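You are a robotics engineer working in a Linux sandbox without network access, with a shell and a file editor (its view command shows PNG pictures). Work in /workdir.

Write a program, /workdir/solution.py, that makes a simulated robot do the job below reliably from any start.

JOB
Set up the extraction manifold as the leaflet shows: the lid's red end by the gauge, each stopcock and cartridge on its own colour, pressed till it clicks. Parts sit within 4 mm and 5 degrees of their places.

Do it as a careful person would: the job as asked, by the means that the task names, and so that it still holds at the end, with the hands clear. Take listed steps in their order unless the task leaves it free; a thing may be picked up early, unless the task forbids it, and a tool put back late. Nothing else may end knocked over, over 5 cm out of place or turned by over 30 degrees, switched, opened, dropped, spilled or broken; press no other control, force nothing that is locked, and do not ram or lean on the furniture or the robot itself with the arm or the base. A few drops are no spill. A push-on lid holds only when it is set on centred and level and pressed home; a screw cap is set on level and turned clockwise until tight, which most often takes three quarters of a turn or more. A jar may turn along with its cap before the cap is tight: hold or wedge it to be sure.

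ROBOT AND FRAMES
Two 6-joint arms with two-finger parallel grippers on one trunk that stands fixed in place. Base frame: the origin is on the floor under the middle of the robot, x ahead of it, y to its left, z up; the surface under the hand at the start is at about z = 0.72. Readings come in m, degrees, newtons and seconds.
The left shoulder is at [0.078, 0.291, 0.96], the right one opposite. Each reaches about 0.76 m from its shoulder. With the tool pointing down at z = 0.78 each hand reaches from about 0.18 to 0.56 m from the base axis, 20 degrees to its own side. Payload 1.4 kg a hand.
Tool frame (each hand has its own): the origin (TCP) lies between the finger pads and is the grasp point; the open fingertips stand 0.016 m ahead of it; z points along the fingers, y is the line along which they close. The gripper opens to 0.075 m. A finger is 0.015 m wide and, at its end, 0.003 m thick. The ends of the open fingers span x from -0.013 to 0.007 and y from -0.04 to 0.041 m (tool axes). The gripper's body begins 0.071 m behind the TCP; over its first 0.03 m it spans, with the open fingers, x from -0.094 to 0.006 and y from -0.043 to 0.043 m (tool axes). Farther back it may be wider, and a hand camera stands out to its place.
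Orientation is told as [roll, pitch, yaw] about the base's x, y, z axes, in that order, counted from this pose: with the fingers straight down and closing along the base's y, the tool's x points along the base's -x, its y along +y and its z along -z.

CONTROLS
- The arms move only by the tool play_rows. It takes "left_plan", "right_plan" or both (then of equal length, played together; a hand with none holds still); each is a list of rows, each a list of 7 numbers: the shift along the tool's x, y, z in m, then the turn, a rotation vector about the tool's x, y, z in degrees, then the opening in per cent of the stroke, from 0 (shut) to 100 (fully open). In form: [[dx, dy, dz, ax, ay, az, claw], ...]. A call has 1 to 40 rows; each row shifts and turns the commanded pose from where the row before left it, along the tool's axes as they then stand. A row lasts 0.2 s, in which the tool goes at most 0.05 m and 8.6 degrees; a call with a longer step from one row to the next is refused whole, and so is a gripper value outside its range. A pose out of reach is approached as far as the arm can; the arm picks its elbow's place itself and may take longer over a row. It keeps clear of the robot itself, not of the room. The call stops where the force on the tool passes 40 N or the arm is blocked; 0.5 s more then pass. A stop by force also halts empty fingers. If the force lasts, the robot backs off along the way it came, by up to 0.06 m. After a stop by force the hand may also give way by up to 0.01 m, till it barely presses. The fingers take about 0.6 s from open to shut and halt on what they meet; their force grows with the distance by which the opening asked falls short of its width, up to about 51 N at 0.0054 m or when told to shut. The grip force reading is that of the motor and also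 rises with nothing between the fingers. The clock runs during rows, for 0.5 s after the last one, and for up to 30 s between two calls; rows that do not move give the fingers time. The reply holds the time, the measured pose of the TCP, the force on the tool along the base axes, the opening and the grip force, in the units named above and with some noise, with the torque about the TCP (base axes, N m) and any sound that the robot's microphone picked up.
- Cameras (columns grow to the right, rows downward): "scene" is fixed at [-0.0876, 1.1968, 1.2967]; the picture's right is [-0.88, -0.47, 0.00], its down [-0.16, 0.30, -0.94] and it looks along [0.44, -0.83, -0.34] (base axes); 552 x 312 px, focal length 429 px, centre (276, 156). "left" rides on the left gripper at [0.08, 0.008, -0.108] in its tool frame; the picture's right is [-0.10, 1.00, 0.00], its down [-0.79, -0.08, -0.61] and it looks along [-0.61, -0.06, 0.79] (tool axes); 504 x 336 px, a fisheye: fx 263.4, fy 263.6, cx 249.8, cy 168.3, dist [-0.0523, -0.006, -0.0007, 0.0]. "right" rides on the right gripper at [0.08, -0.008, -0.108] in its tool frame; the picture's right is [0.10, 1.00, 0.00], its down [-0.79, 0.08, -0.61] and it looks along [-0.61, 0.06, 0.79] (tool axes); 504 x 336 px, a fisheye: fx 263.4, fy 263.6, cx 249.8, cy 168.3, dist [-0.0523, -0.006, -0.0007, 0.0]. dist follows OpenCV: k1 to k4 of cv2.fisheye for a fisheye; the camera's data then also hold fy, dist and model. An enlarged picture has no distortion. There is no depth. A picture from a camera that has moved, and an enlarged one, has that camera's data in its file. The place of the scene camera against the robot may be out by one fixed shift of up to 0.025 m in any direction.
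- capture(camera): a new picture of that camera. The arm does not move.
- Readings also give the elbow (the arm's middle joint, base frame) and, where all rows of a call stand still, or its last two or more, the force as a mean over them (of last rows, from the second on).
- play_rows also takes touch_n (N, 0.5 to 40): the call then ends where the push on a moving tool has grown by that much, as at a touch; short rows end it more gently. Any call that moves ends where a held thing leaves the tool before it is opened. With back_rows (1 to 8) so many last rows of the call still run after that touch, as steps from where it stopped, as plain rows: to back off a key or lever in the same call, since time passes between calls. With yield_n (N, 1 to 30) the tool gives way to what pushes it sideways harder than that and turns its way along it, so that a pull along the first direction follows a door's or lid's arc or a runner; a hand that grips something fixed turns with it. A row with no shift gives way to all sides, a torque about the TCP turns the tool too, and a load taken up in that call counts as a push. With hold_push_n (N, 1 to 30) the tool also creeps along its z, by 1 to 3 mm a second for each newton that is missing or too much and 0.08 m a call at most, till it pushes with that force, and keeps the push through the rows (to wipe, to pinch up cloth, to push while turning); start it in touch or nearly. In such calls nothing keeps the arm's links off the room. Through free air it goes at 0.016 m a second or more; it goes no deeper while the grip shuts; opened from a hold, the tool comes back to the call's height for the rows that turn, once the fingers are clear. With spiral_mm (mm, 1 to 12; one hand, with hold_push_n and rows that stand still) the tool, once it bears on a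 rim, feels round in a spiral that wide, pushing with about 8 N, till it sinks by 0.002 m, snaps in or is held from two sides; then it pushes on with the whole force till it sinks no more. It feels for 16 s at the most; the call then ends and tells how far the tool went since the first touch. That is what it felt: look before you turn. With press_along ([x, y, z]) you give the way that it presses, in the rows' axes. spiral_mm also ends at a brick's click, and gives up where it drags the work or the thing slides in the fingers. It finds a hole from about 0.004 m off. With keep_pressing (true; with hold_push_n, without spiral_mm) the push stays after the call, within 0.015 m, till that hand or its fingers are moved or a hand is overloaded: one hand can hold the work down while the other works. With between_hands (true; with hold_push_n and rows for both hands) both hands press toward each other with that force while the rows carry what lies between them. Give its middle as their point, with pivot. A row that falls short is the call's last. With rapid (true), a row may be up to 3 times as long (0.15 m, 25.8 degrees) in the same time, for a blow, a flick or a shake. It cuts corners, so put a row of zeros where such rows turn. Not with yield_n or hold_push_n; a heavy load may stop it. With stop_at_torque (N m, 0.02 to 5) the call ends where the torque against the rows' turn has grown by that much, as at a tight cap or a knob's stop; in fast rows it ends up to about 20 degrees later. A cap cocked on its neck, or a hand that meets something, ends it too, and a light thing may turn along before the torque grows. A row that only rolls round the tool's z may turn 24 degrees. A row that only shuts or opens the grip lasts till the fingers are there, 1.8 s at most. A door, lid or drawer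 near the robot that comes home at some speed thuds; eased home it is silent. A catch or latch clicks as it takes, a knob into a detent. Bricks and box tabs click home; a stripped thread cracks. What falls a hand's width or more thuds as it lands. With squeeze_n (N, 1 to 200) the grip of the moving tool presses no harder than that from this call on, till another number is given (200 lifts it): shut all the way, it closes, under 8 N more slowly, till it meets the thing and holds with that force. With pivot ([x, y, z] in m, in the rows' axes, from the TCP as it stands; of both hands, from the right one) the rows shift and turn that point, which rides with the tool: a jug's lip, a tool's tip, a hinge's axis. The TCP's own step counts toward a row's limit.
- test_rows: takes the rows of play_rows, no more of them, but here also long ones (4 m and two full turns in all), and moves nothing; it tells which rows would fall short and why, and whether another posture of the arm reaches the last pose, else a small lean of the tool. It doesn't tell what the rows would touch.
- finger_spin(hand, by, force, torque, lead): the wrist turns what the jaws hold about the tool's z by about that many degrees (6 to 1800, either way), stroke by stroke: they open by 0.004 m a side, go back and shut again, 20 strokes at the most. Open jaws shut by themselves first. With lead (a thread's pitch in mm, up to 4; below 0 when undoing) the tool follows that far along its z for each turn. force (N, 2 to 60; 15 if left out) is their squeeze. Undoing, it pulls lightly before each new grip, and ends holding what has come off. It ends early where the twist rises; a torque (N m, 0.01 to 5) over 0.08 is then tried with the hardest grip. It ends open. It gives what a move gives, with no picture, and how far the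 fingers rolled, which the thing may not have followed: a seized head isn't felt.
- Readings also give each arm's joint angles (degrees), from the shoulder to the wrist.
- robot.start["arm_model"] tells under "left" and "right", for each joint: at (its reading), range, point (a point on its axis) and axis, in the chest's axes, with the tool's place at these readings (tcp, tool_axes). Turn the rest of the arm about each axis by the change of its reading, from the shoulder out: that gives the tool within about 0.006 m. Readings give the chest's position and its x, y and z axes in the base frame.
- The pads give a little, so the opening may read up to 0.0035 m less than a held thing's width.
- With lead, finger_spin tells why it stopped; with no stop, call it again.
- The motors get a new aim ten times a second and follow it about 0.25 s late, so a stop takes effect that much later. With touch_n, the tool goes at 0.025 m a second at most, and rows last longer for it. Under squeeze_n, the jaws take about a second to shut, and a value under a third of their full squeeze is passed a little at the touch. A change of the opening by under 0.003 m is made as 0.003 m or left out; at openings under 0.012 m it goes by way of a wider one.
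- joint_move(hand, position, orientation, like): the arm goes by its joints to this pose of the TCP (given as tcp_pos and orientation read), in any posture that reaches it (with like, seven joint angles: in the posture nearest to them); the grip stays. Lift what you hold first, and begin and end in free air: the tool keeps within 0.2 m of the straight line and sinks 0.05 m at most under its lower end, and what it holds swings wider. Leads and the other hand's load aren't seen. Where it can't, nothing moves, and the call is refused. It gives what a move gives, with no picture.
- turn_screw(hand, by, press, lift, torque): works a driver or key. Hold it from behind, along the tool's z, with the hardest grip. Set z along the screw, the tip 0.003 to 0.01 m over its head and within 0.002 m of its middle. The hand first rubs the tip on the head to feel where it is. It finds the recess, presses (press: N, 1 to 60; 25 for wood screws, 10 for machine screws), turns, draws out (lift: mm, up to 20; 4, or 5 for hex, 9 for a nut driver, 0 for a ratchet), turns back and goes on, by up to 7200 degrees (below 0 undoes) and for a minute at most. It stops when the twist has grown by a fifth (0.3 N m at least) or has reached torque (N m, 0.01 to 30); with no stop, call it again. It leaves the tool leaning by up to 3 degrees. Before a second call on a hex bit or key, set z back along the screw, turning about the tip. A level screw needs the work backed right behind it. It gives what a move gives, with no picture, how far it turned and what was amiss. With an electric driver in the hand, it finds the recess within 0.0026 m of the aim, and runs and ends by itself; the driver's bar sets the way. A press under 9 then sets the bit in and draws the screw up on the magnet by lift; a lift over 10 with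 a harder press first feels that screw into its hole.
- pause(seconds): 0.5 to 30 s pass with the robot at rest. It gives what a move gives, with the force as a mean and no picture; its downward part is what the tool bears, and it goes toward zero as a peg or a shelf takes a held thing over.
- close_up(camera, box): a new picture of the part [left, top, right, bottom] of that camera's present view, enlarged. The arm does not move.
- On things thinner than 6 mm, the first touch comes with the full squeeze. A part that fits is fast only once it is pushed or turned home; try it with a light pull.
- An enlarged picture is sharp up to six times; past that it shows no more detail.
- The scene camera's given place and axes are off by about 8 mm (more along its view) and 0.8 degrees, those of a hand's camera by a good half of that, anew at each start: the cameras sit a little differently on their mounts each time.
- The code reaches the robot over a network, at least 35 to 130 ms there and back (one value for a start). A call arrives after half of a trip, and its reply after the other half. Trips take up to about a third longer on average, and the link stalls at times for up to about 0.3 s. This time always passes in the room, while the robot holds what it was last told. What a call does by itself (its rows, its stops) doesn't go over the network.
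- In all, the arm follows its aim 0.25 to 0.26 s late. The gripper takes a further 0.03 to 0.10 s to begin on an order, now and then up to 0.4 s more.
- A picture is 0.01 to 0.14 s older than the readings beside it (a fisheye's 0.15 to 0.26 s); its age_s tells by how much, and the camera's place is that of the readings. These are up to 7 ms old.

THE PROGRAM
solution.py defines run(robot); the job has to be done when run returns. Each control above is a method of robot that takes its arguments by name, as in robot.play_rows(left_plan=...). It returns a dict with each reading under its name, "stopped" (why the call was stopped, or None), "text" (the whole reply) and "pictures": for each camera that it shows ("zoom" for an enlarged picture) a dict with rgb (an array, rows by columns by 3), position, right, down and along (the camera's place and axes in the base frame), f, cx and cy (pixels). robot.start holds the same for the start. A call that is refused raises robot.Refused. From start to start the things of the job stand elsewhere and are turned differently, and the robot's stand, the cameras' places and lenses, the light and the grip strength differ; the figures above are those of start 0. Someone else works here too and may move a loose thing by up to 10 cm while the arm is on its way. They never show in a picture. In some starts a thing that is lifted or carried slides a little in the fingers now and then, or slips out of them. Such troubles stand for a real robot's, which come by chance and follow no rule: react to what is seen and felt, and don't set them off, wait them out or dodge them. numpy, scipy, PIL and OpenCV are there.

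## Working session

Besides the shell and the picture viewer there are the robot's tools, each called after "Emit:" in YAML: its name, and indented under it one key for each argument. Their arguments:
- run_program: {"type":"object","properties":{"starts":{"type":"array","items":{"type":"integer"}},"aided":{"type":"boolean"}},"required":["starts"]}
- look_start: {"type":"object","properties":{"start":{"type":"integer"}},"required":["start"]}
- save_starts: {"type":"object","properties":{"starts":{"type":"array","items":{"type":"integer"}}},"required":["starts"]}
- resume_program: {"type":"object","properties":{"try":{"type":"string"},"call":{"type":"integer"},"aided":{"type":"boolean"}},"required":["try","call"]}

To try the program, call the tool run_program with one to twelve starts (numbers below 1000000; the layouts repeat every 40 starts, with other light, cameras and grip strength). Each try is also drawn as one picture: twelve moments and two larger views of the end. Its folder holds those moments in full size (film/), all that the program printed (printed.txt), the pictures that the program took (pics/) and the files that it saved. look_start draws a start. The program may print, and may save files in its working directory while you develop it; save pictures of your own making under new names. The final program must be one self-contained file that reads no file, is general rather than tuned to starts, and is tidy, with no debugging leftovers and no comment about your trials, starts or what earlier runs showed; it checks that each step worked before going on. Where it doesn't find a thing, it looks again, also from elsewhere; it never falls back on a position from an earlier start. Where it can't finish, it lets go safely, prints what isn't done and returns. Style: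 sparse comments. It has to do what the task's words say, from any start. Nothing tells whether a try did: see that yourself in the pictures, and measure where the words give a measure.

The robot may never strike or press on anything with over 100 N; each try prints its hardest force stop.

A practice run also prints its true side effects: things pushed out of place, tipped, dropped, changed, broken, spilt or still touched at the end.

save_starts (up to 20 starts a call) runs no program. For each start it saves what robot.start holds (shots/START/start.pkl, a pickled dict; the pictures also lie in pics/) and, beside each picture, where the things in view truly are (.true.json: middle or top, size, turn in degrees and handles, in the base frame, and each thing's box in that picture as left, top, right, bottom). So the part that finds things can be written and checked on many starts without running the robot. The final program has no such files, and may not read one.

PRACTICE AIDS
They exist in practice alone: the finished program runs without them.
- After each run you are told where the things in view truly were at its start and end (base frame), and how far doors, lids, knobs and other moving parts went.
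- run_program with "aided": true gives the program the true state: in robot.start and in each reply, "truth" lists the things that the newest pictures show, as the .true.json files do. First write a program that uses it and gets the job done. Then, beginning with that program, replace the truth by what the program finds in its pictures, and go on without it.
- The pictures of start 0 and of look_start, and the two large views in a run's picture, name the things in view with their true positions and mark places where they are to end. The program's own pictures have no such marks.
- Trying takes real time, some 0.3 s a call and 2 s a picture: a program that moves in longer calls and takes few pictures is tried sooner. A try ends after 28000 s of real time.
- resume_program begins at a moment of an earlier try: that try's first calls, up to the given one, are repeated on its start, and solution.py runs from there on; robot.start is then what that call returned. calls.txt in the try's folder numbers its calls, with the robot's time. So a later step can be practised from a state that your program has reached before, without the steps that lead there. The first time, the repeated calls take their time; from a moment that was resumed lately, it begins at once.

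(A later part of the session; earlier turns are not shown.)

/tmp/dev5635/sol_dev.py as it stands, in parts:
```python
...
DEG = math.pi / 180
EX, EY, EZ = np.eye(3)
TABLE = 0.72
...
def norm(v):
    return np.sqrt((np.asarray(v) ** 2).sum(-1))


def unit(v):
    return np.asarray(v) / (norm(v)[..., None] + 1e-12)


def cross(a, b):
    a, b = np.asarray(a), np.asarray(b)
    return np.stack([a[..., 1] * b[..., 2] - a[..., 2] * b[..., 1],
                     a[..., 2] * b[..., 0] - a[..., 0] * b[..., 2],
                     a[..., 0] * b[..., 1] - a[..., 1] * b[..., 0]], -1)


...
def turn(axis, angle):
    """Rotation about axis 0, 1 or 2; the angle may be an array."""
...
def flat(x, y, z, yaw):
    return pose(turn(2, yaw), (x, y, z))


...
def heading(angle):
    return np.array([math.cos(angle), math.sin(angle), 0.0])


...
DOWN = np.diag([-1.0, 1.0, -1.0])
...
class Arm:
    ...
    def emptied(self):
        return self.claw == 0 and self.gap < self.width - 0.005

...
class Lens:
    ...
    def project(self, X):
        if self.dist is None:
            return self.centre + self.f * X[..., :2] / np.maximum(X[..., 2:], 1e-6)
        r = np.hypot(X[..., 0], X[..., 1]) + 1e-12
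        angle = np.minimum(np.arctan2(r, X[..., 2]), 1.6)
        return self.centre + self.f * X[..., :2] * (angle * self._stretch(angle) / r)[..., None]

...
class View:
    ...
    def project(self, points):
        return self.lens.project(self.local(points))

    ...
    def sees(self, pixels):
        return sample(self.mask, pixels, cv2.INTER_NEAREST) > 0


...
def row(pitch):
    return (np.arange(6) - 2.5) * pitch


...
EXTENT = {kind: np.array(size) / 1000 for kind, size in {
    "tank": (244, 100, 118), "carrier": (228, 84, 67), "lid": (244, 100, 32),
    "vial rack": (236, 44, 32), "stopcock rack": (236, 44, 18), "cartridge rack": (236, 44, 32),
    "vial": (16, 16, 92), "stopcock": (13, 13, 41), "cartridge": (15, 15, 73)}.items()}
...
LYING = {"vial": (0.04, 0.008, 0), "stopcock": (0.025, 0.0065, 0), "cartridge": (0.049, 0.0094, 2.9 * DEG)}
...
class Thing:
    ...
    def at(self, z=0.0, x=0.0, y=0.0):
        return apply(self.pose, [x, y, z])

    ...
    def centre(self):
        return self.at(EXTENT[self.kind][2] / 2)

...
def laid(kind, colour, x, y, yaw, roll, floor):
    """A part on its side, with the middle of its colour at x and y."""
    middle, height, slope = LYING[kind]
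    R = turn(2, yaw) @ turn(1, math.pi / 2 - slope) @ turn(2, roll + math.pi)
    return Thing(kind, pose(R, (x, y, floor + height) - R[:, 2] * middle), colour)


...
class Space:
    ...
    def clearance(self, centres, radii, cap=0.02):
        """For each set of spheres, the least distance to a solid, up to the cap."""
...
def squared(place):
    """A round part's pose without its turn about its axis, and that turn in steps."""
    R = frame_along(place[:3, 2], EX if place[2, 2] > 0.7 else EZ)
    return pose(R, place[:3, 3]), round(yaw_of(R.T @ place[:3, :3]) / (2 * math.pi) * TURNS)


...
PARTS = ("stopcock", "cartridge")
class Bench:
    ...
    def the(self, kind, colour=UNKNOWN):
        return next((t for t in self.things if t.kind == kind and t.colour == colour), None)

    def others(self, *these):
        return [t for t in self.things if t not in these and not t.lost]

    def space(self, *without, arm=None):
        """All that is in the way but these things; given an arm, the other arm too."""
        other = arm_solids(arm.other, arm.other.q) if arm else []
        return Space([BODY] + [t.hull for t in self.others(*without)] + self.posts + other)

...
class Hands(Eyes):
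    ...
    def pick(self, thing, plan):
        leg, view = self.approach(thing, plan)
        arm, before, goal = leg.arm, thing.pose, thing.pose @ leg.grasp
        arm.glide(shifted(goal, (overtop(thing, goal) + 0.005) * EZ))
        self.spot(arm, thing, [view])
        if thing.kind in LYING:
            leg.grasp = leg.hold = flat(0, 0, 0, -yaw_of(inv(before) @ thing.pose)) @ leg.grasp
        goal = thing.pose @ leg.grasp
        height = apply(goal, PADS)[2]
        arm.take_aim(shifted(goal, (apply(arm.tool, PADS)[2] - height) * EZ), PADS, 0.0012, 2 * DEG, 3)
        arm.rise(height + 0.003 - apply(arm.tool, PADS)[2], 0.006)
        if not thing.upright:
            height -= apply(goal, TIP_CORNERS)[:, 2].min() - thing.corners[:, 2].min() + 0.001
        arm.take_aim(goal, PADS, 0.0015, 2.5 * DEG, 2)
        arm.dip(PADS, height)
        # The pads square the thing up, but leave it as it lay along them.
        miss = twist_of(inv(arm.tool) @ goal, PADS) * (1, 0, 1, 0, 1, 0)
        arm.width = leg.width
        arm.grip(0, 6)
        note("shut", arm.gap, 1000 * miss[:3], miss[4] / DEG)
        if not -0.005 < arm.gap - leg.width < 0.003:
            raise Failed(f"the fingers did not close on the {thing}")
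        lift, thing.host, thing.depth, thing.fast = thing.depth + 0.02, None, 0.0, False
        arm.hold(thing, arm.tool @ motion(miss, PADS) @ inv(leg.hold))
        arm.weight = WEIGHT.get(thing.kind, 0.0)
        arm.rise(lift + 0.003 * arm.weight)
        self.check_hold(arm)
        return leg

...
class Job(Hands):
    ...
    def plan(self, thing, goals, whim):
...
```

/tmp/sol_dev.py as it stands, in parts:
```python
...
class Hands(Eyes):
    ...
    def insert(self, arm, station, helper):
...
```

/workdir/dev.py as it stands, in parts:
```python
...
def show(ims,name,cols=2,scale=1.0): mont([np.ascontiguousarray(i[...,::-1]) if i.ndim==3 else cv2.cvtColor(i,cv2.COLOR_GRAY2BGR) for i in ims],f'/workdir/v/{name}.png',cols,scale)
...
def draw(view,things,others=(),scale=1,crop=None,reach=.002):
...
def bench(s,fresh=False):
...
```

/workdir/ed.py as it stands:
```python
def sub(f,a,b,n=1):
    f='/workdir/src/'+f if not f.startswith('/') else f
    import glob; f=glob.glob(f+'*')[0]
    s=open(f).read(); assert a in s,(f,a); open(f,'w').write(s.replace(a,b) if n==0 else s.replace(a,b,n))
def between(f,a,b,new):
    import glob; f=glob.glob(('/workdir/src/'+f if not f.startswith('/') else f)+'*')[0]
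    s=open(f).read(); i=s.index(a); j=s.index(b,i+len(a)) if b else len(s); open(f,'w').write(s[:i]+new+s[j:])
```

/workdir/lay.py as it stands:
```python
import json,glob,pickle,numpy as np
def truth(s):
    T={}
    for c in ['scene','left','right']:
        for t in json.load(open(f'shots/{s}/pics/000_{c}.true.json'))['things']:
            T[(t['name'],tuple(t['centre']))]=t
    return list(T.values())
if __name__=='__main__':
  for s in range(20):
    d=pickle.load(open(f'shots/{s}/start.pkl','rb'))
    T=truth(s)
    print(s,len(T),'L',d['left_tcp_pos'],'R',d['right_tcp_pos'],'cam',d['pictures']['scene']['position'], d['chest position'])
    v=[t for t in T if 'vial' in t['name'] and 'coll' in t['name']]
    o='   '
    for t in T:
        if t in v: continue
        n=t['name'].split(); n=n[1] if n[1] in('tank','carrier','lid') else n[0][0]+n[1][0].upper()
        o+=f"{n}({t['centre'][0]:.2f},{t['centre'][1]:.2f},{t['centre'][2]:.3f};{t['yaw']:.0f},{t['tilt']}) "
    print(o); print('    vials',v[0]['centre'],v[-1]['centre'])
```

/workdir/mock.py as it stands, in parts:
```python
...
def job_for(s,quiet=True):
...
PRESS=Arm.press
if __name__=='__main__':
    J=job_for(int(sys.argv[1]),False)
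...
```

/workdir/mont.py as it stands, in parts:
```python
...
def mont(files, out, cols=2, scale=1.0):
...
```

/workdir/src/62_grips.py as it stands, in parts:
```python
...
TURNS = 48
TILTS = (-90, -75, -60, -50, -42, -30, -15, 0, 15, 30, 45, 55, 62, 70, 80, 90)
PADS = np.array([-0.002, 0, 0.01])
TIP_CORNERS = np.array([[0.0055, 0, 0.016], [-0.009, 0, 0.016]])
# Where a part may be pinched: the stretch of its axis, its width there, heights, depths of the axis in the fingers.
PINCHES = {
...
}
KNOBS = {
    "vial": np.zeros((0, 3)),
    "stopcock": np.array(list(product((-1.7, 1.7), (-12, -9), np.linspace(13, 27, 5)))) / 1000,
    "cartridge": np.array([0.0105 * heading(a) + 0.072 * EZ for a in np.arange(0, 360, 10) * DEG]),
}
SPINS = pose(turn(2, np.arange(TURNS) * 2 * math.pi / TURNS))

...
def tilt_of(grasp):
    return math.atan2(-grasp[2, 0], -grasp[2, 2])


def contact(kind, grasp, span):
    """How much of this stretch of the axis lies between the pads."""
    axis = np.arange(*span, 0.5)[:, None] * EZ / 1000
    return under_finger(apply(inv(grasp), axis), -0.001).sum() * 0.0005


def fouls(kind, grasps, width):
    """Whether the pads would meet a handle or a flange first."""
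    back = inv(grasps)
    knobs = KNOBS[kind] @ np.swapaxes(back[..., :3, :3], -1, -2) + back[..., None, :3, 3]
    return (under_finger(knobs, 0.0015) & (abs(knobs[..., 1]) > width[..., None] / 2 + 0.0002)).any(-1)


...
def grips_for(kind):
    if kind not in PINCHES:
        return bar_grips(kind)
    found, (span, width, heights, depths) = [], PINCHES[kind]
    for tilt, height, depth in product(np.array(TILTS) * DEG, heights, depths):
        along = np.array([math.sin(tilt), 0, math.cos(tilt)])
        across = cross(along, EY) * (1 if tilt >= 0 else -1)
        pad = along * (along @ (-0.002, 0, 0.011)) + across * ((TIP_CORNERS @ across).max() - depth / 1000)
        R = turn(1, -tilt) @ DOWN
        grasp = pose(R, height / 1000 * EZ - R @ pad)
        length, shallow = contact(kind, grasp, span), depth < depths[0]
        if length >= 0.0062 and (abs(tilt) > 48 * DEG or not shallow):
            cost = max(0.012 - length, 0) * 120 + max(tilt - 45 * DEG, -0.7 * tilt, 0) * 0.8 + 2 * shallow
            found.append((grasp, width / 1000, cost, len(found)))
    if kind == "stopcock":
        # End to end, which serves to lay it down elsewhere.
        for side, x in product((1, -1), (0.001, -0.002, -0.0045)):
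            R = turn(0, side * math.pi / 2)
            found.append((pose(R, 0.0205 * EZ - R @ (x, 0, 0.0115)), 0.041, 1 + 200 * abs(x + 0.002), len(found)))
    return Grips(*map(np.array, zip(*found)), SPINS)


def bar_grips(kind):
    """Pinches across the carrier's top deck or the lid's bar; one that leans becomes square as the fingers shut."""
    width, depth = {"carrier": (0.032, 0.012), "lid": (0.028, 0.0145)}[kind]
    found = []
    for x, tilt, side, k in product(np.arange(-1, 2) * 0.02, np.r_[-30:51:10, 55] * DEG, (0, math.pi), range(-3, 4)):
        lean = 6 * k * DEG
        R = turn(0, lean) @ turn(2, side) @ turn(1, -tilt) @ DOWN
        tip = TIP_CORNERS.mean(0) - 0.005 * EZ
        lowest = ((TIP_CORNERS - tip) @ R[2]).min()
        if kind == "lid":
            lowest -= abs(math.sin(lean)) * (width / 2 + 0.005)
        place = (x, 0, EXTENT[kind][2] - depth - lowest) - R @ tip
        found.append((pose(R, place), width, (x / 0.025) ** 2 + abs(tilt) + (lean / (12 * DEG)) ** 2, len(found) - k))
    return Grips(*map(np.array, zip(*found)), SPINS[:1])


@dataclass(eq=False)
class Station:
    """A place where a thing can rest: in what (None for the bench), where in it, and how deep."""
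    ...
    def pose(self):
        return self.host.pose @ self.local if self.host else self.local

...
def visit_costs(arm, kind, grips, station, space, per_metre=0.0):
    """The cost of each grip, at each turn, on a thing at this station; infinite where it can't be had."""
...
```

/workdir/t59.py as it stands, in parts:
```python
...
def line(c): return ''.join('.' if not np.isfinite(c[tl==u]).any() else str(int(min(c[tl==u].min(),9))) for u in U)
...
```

```bash
cd /workdir; cat > plan.py <<'EOF'
from mock import *
COL=[(0,0,220),(0,130,255),(0,200,220),(0,160,0),(220,80,0),(160,0,140)]
def top(J,label='',k=800,extra=None):
    im=np.full((int(.62*k),int(1.3*k),3),245,np.uint8); P=lambda p:(int((.7-p[1])*k),int((.8-p[0])*k))
    for x in np.arange(.2,.8,.1): cv2.line(im,P((x,.7)),P((x,-.6)),(215,215,215))
    for y in np.arange(-.6,.7,.1): cv2.line(im,P((.18,y)),P((.8,y)),(215,215,215))
    for p in J.posts: cv2.circle(im,P(p.pose[0,:3,3]),int(.024*k),(190,190,255),1)
    for t in sorted(J.things,key=lambda t:t.centre[2]):
        c=COL[t.colour] if t.colour>=0 else (60,60,60)
        if t.kind in LYING and t.upright: cv2.circle(im,P(t.centre),int(EXTENT[t.kind][0]/2*k),c,-1); continue
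        h=cv2.convexHull(np.array([P(p) for p in t.corners]))
        cv2.polylines(im,[h],True,c,1+(t.kind=='tank'),cv2.LINE_AA)
        if t.kind in LYING: cv2.circle(im,P(t.at(EXTENT[t.kind][2])),3,c,-1)
    cv2.putText(im,label,(5,20),0,.6,(0,0,0)); return im
if __name__=='__main__':
    mont([top(job_for(int(s)),s,600) for s in sys.argv[1:]],'/workdir/v/a.png',2,1)
EOF
python3 plan.py 0 8 1 9 6 3
```

```text
(no output)
```

View /workdir/v/a.png

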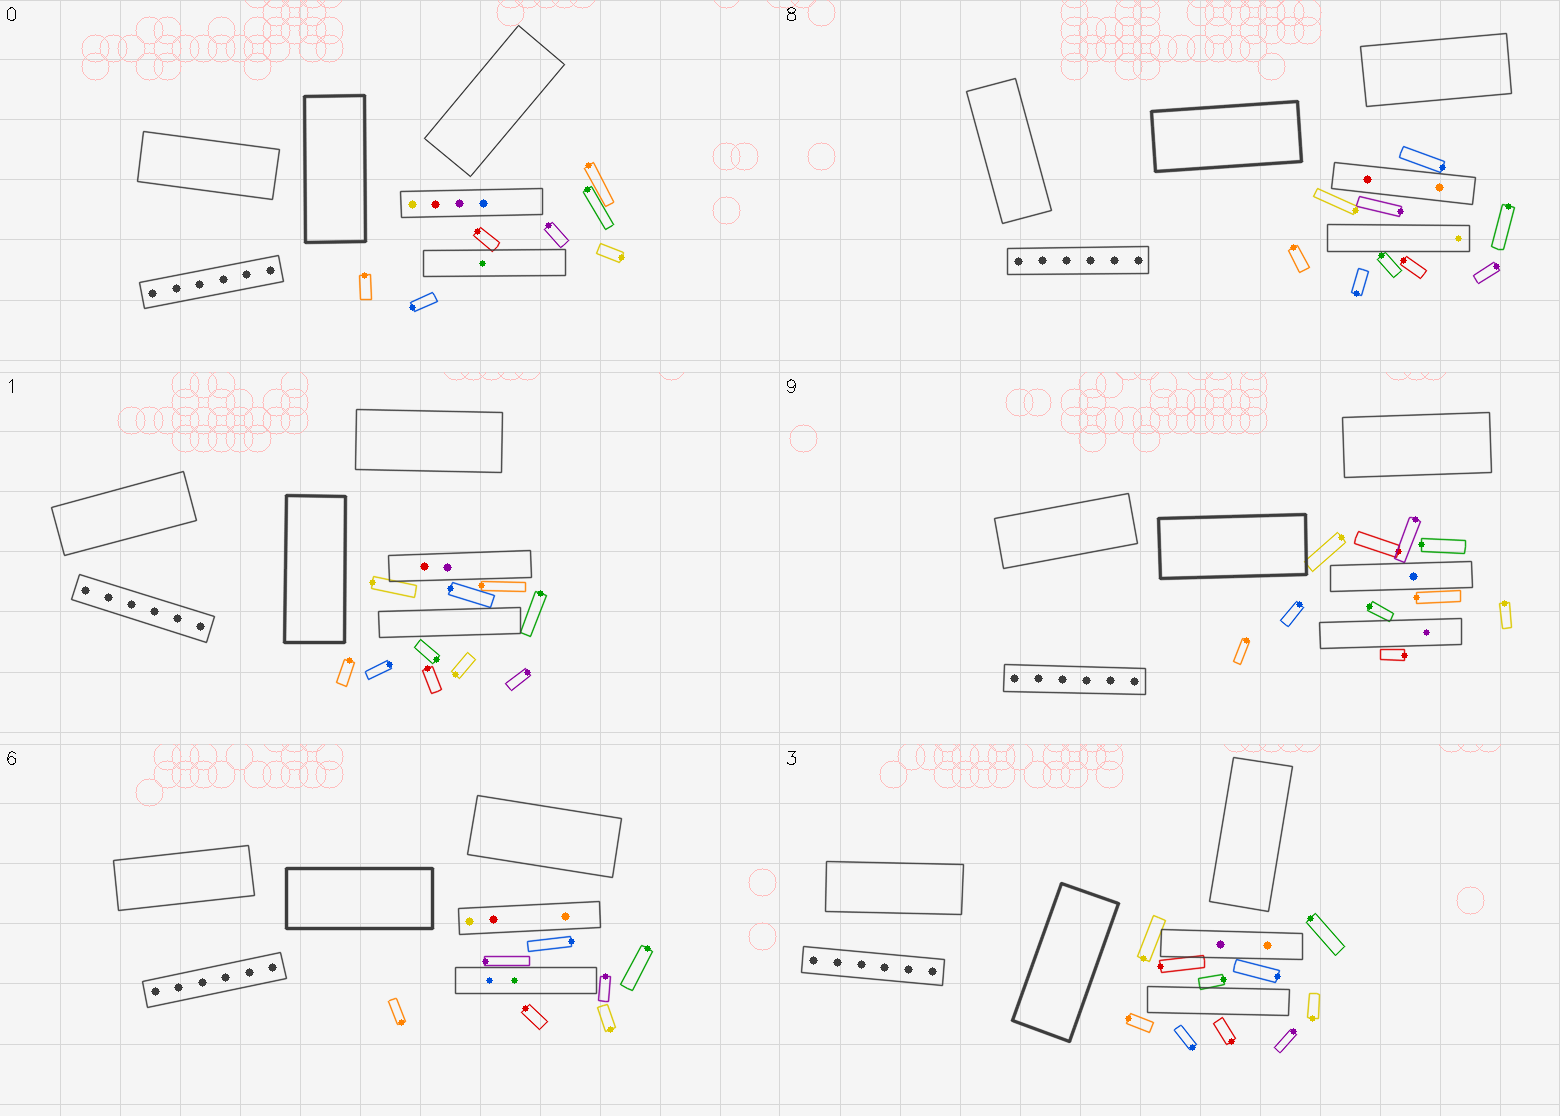

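```bash
cd /workdir; cat > t60.py <<'EOF'
from dev import *
ims=[]
for s,kind,c in [(1,'cartridge',2),(1,'cartridge',1),(3,'cartridge',0),(3,'stopcock',3),(9,'stopcock',0),(9,'cartridge',1),(8,'cartridge',4),(8,'stopcock',3)]:
    B=bench(s); t=B.the(kind,c); racks=[r for r in B.things if r.kind in('stopcock rack','cartridge rack')]
    vs=[v for v in B.views if v.sees(v.project(t.centre[None]))[0]]
    v=max(vs,key=lambda v:unit(v.eye-t.centre)[2]-.3*norm(v.eye-t.centre))
    k=4; im=draw(v,[t]+racks,B.others(t,*racks),k); p=(v.project(t.centre[None])[0]+.5)*k
    ims.append(cv2.getRectSubPix(im,(370,370),tuple(np.round(p))))
show(ims,'a',4)
from lay import truth
EOF
python3 t60.py; python3 - <<'EOF'
import sys; sys.path.insert(0,'/workdir')
from lay import truth
T=truth(3)
print(type(T), list(T)[:3] if not isinstance(T,dict) else list(T.keys()))
EOF
```

```text
<class 'list'> [{'name': 'vacuum tank', 'centre': [0.44, 0.241, 0.779], 'size': [0.264, 0.122, 0.118], 'yaw': 162.0, 'tilt': 0, 'foot_top_z': [0.72, 0.838], 'box': [338, 81, 466, 246]}, {'name': 'vial carrier', 'centre': [0.544, 0.522, 0.753], 'size': [0.228, 0.084, 0.067], 'yaw': -90.0, 'tilt': 0, 'foot_top_z': [0.72, 0.787], 'handles': [[0.544, 0.522, 0.781]], 'box': [421, 177, 488, 218]}, {'name': 'collection vial', 'centre': [0.421, 0.654, 0.773], 'size': [0.016, 0.016, 0.092], 'yaw': -94.0, 'tilt': 0, 'foot_top_z': [0.727, 0.819], 'box': [499, 159, 513, 181]}]
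```

View /workdir/v/a.png

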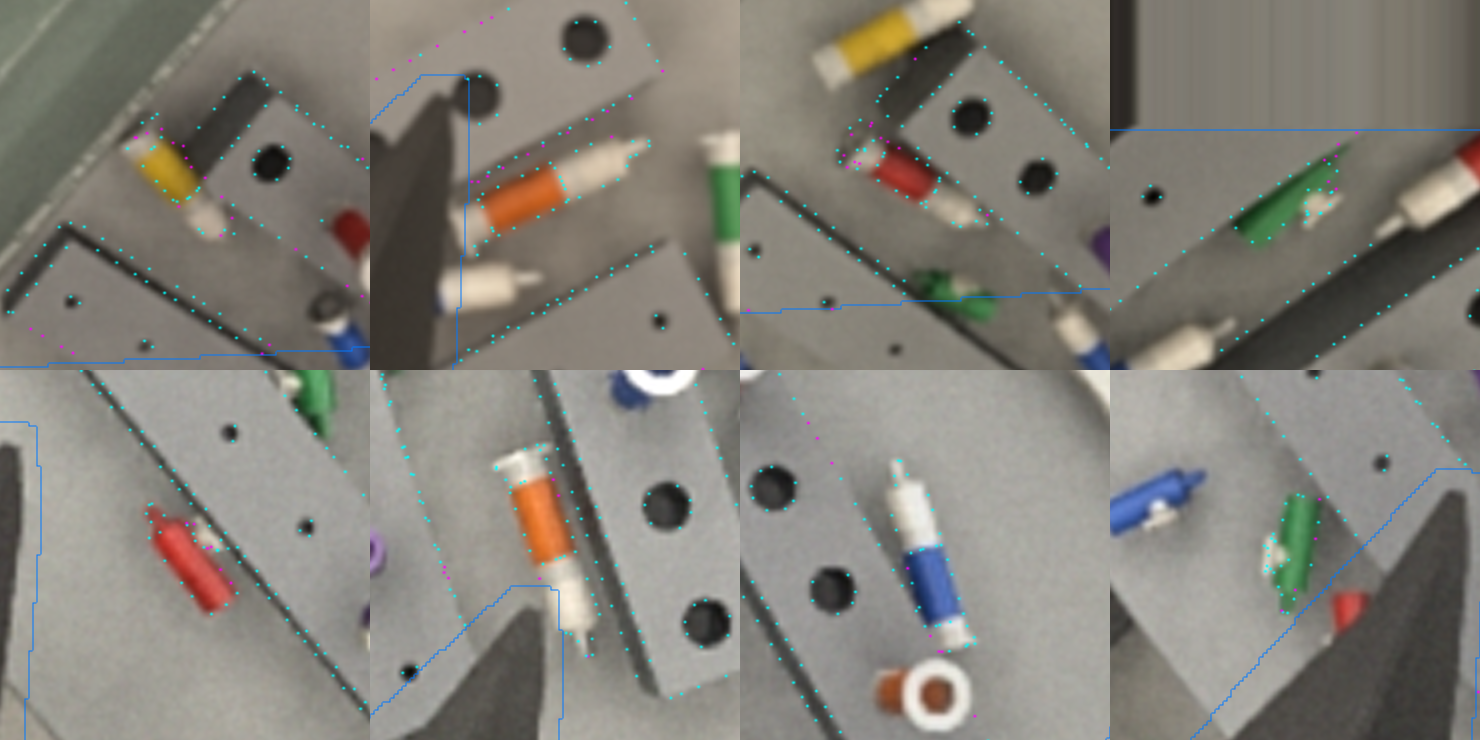

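```bash
cd /workdir
cat > /tmp/e4.py <<'EOF'
from ed import *
sub('62','TILTS = (-90, -75, -60, -50, -42, -30, -15, 0, 15, 30, 45, 55, 62, 70, 80, 90)','TILTS = (-120, -105, -90, -75, -60, -50, -42, -30, -15, 0, 15, 30, 45, 55, 62, 70, 80, 90, 105, 120, 132)')
between('62','# Where a part may be pinched','KNOBS = {','''# Where a part may be pinched: the stretch of its axis, its width there, heights, depth of the axis in the fingers, cost.
LUER = (1, 9), 4.7, (-2, 1), 4.2, 2
PINCHES = {
    "vial": [((0, 92), 16, (72, 82), 7, 0), ((0, 92), 16, (15, 45), 7, 1)],
    "stopcock": [((9, 41), 13, (31, 36, 38.5, 42.5), 6, 0), ((9, 41), 13, (38.5,), 3.4, 2.5), LUER],
    "cartridge": [((12, 71), 15, (20, 28, 37, 45, 53), 7.8, 0), ((12, 71), 15, (28, 50), 4.2, 2.5), LUER],
}
RING = np.array([heading(a) for a in np.arange(0, 360, 10) * DEG])
''')
between('62','KNOBS = {','SPINS =','''KNOBS = {
    "vial": np.zeros((0, 3)),
    "stopcock": np.r_[list(product((-1.7, 1.7), (-12, -9), np.linspace(13, 27, 5))), 6.4 * RING + 9 * EZ] / 1000,
    "cartridge": np.r_[10.5 * RING + 72 * EZ, 7.4 * RING + 12 * EZ, 4 * RING + 9 * EZ] / 1000,
}
''')
between('62','''    found, (span, width, heights, depths)''','''    if kind == "stopcock":''','''    found = []
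    for (span, width, heights, depth, base), tilt in product(PINCHES[kind], np.array(TILTS) * DEG):
        along = np.array([math.sin(tilt), 0, math.cos(tilt)])
        across = cross(along, EY) * (1 if tilt >= 0 else -1)
        pad = along * (along @ (-0.002, 0, 0.011)) + across * ((TIP_CORNERS @ across).max() - depth / 1000)
        R = turn(1, -tilt) @ DOWN
        for height in heights if abs(tilt) > 48 * DEG or not base else ():
            grasp = pose(R, height / 1000 * EZ - R @ pad)
            length = contact(kind, grasp, span)
            if length >= min(0.0062, width / 1000 - 0.001) and not fouls(kind, SPINS @ grasp, np.array(width / 1000)).all():
                cost = base + max(0.011 - length, 0) * 120 + min(max(tilt - 45 * DEG, -0.7 * tilt, 0), 0.8) * 0.8
                found.append((grasp, width / 1000, cost, len(found)))
''')
sub('20','self.gap < self.width - 0.005','self.gap < max(self.width - 0.005, 0.0012)')
sub('75','if not -0.005 < arm.gap - leg.width < 0.003:','if arm.emptied or arm.gap > leg.width + 0.003:')
EOF
PYTHONPATH=/workdir python3 /tmp/e4.py; cat > scatter.py <<'EOF'
from mock import *
def scatter(J,rng):
    """re-scatter the lying parts round the racks"""
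    racks=[J.the('stopcock rack'),J.the('cartridge rack')]
    lying=[t for t in J.things if t.kind in PARTS and not t.upright]
    for t in lying: t.lost=True
    for t in lying:
        r=racks[t.kind=='cartridge']
        while True:
            x,y=r.centre[:2]+rng.uniform((-.085,-.2),(.085,.2))
            t.pose=laid(t.kind,t.colour,x,y,rng.uniform(0,6.3),rng.choice([30,-8])*DEG,TABLE).pose
            P=np.array([t.at(z) for z in np.arange(.004,EXTENT[t.kind][2],.005)])
            R=np.full(len(P),EXTENT[t.kind][0]/2); R[0]=.0025; R[-1]+=.002*(t.kind=='cartridge')
            if t.kind=='stopcock': P=np.r_[P,[t.at(.02,0,-.009)]]; R=np.r_[R,.004]
            if x>.28 and J.space().clearance(P[None],R)[0]>.001: break
        t.lost=False
def pick_cost(J,t):
    G=grips_for(t.kind); sp=J.space(t); here,roll=squared(t.pose)
    own=np.where(fouls(t.kind,G.spins@G.pose[:,None],G.width[:,None]),np.inf,0)+G.cost[:,None]
    P=np.array([own+np.roll(visit_costs(a,t.kind,G,Station(None,here,t.depth),sp),-roll,1) for a in J.arms])
    a,g,f=np.unravel_index(P.argmin(),P.shape)
    return P.min(),round(tilt_of(G.pose[g])/DEG),G.width[g]
def staged(s):
    J=job_for(s); tank=J.the('tank'); return J,tank
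if __name__=='__main__':
  from plan import top
  res=[]; ims=[]
  print({k:len(grips_for(k).pose) for k in LYING})
  for s in range(12):
    for rep in range(int(sys.argv[1])):
        J=job_for(s)
        if rep: scatter(J,np.random.default_rng(100*s+rep))
        tank=J.the('tank'); l=J.the('lid'); l.host=tank; l.pose=tank.pose@flat(0,0,.109,0)
        J.things=[t for t in J.things if t.kind not in('vial','carrier')]
        for kind in PARTS:
            left=[t for t in J.things if t.kind==kind]
            while left:
                c=[pick_cost(J,t) for t in left]; done=[k for k in range(len(left)) if c[k][0]<3] or [int(np.argmin([x[0] for x in c]))]
                for k in done:
                    t=left[k]
                    if not t.upright: res.append((kind,*c[k],rep))
                    if c[k][0]>6: 
                        im=top(J,f"{s}/{rep} {t} {c[k][0]:.0f}",1000); p=(int((.7-t.centre[1])*1000),int((.8-t.centre[0])*1000)); cv2.circle(im,p,4,(0,0,0),-1)
                        im=cv2.getRectSubPix(im,(300,300),p); cv2.putText(im,f"{s}/{rep} {c[k][0]:.0f} ({t.centre[0]:.2f},{t.centre[1]:.2f})",(5,15),0,.5,(0,0,0)); ims.append(im)
                    t.pose=l.pose@flat(row(.035)[t.colour],0,.023+.032*(kind=='cartridge'),0)
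                left=[t for k,t in enumerate(left) if k not in done]
  for kind in PARTS:
    r=np.array([x[1:] for x in res if x[0]==kind])
    print(kind,len(r),'cost>',{k:int((r[:,0]>k).sum()) for k in(2,3,4,6,99)},'real>4',np.round(r[(r[:,3]==0)&(r[:,0]>4),0],1),'widths',np.unique(r[:,2],return_counts=True))
  if ims: mont(ims[:20],'/workdir/v/a.png',5,1)
EOF
time python3 scatter.py 5
```

```text
{'vial': 70, 'stopcock': 71, 'cartridge': 87}
stopcock 290 cost> {2: 59, 3: 34, 4: 16, 6: 12, 99: 7} real>4 [7.6 inf] widths (array([0.  , 0.01, 0.04]), array([  8, 182, 100]))
cartridge 190 cost> {2: 28, 3: 23, 4: 7, 6: 3, 99: 2} real>4 [4.3] widths (array([0.  , 0.01]), array([  4, 186]))
real	0m22.642s
user	0m22.246s
sys	0m0.452s
```

```bash
cd /workdir && ls && wc -l src/*
```

```text
build.py
cache
dev.py
ed.py
exp
lay.py
lg.sh
mock.py
mont.py
mv.py
old
pics
plan.py
runs
scatter.py
shots
sm.py
solution.py
src
start0
t44.py
t45.py
t46.py
t47.py
t50.py
t51.py
t52.py
t53.py
t54.py
t55.py
t56.py
t57.py
t58.py
t59.py
t60.py
v
   206 src/10_base.py
   278 src/20_arm.py
   220 src/30_view.py
   147 src/35_shapes.py
    48 src/36_models.py
   235 src/40_fit.py
   171 src/50_find.py
   168 src/60_space.py
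   150 src/62_grips.py
    82 src/64_routes.py
   123 src/70_bench.py
   211 src/72_eyes.py
   223 src/75_hands.py
   106 src/80_job.py
   136 src/90_dev.py
  2504 total
```

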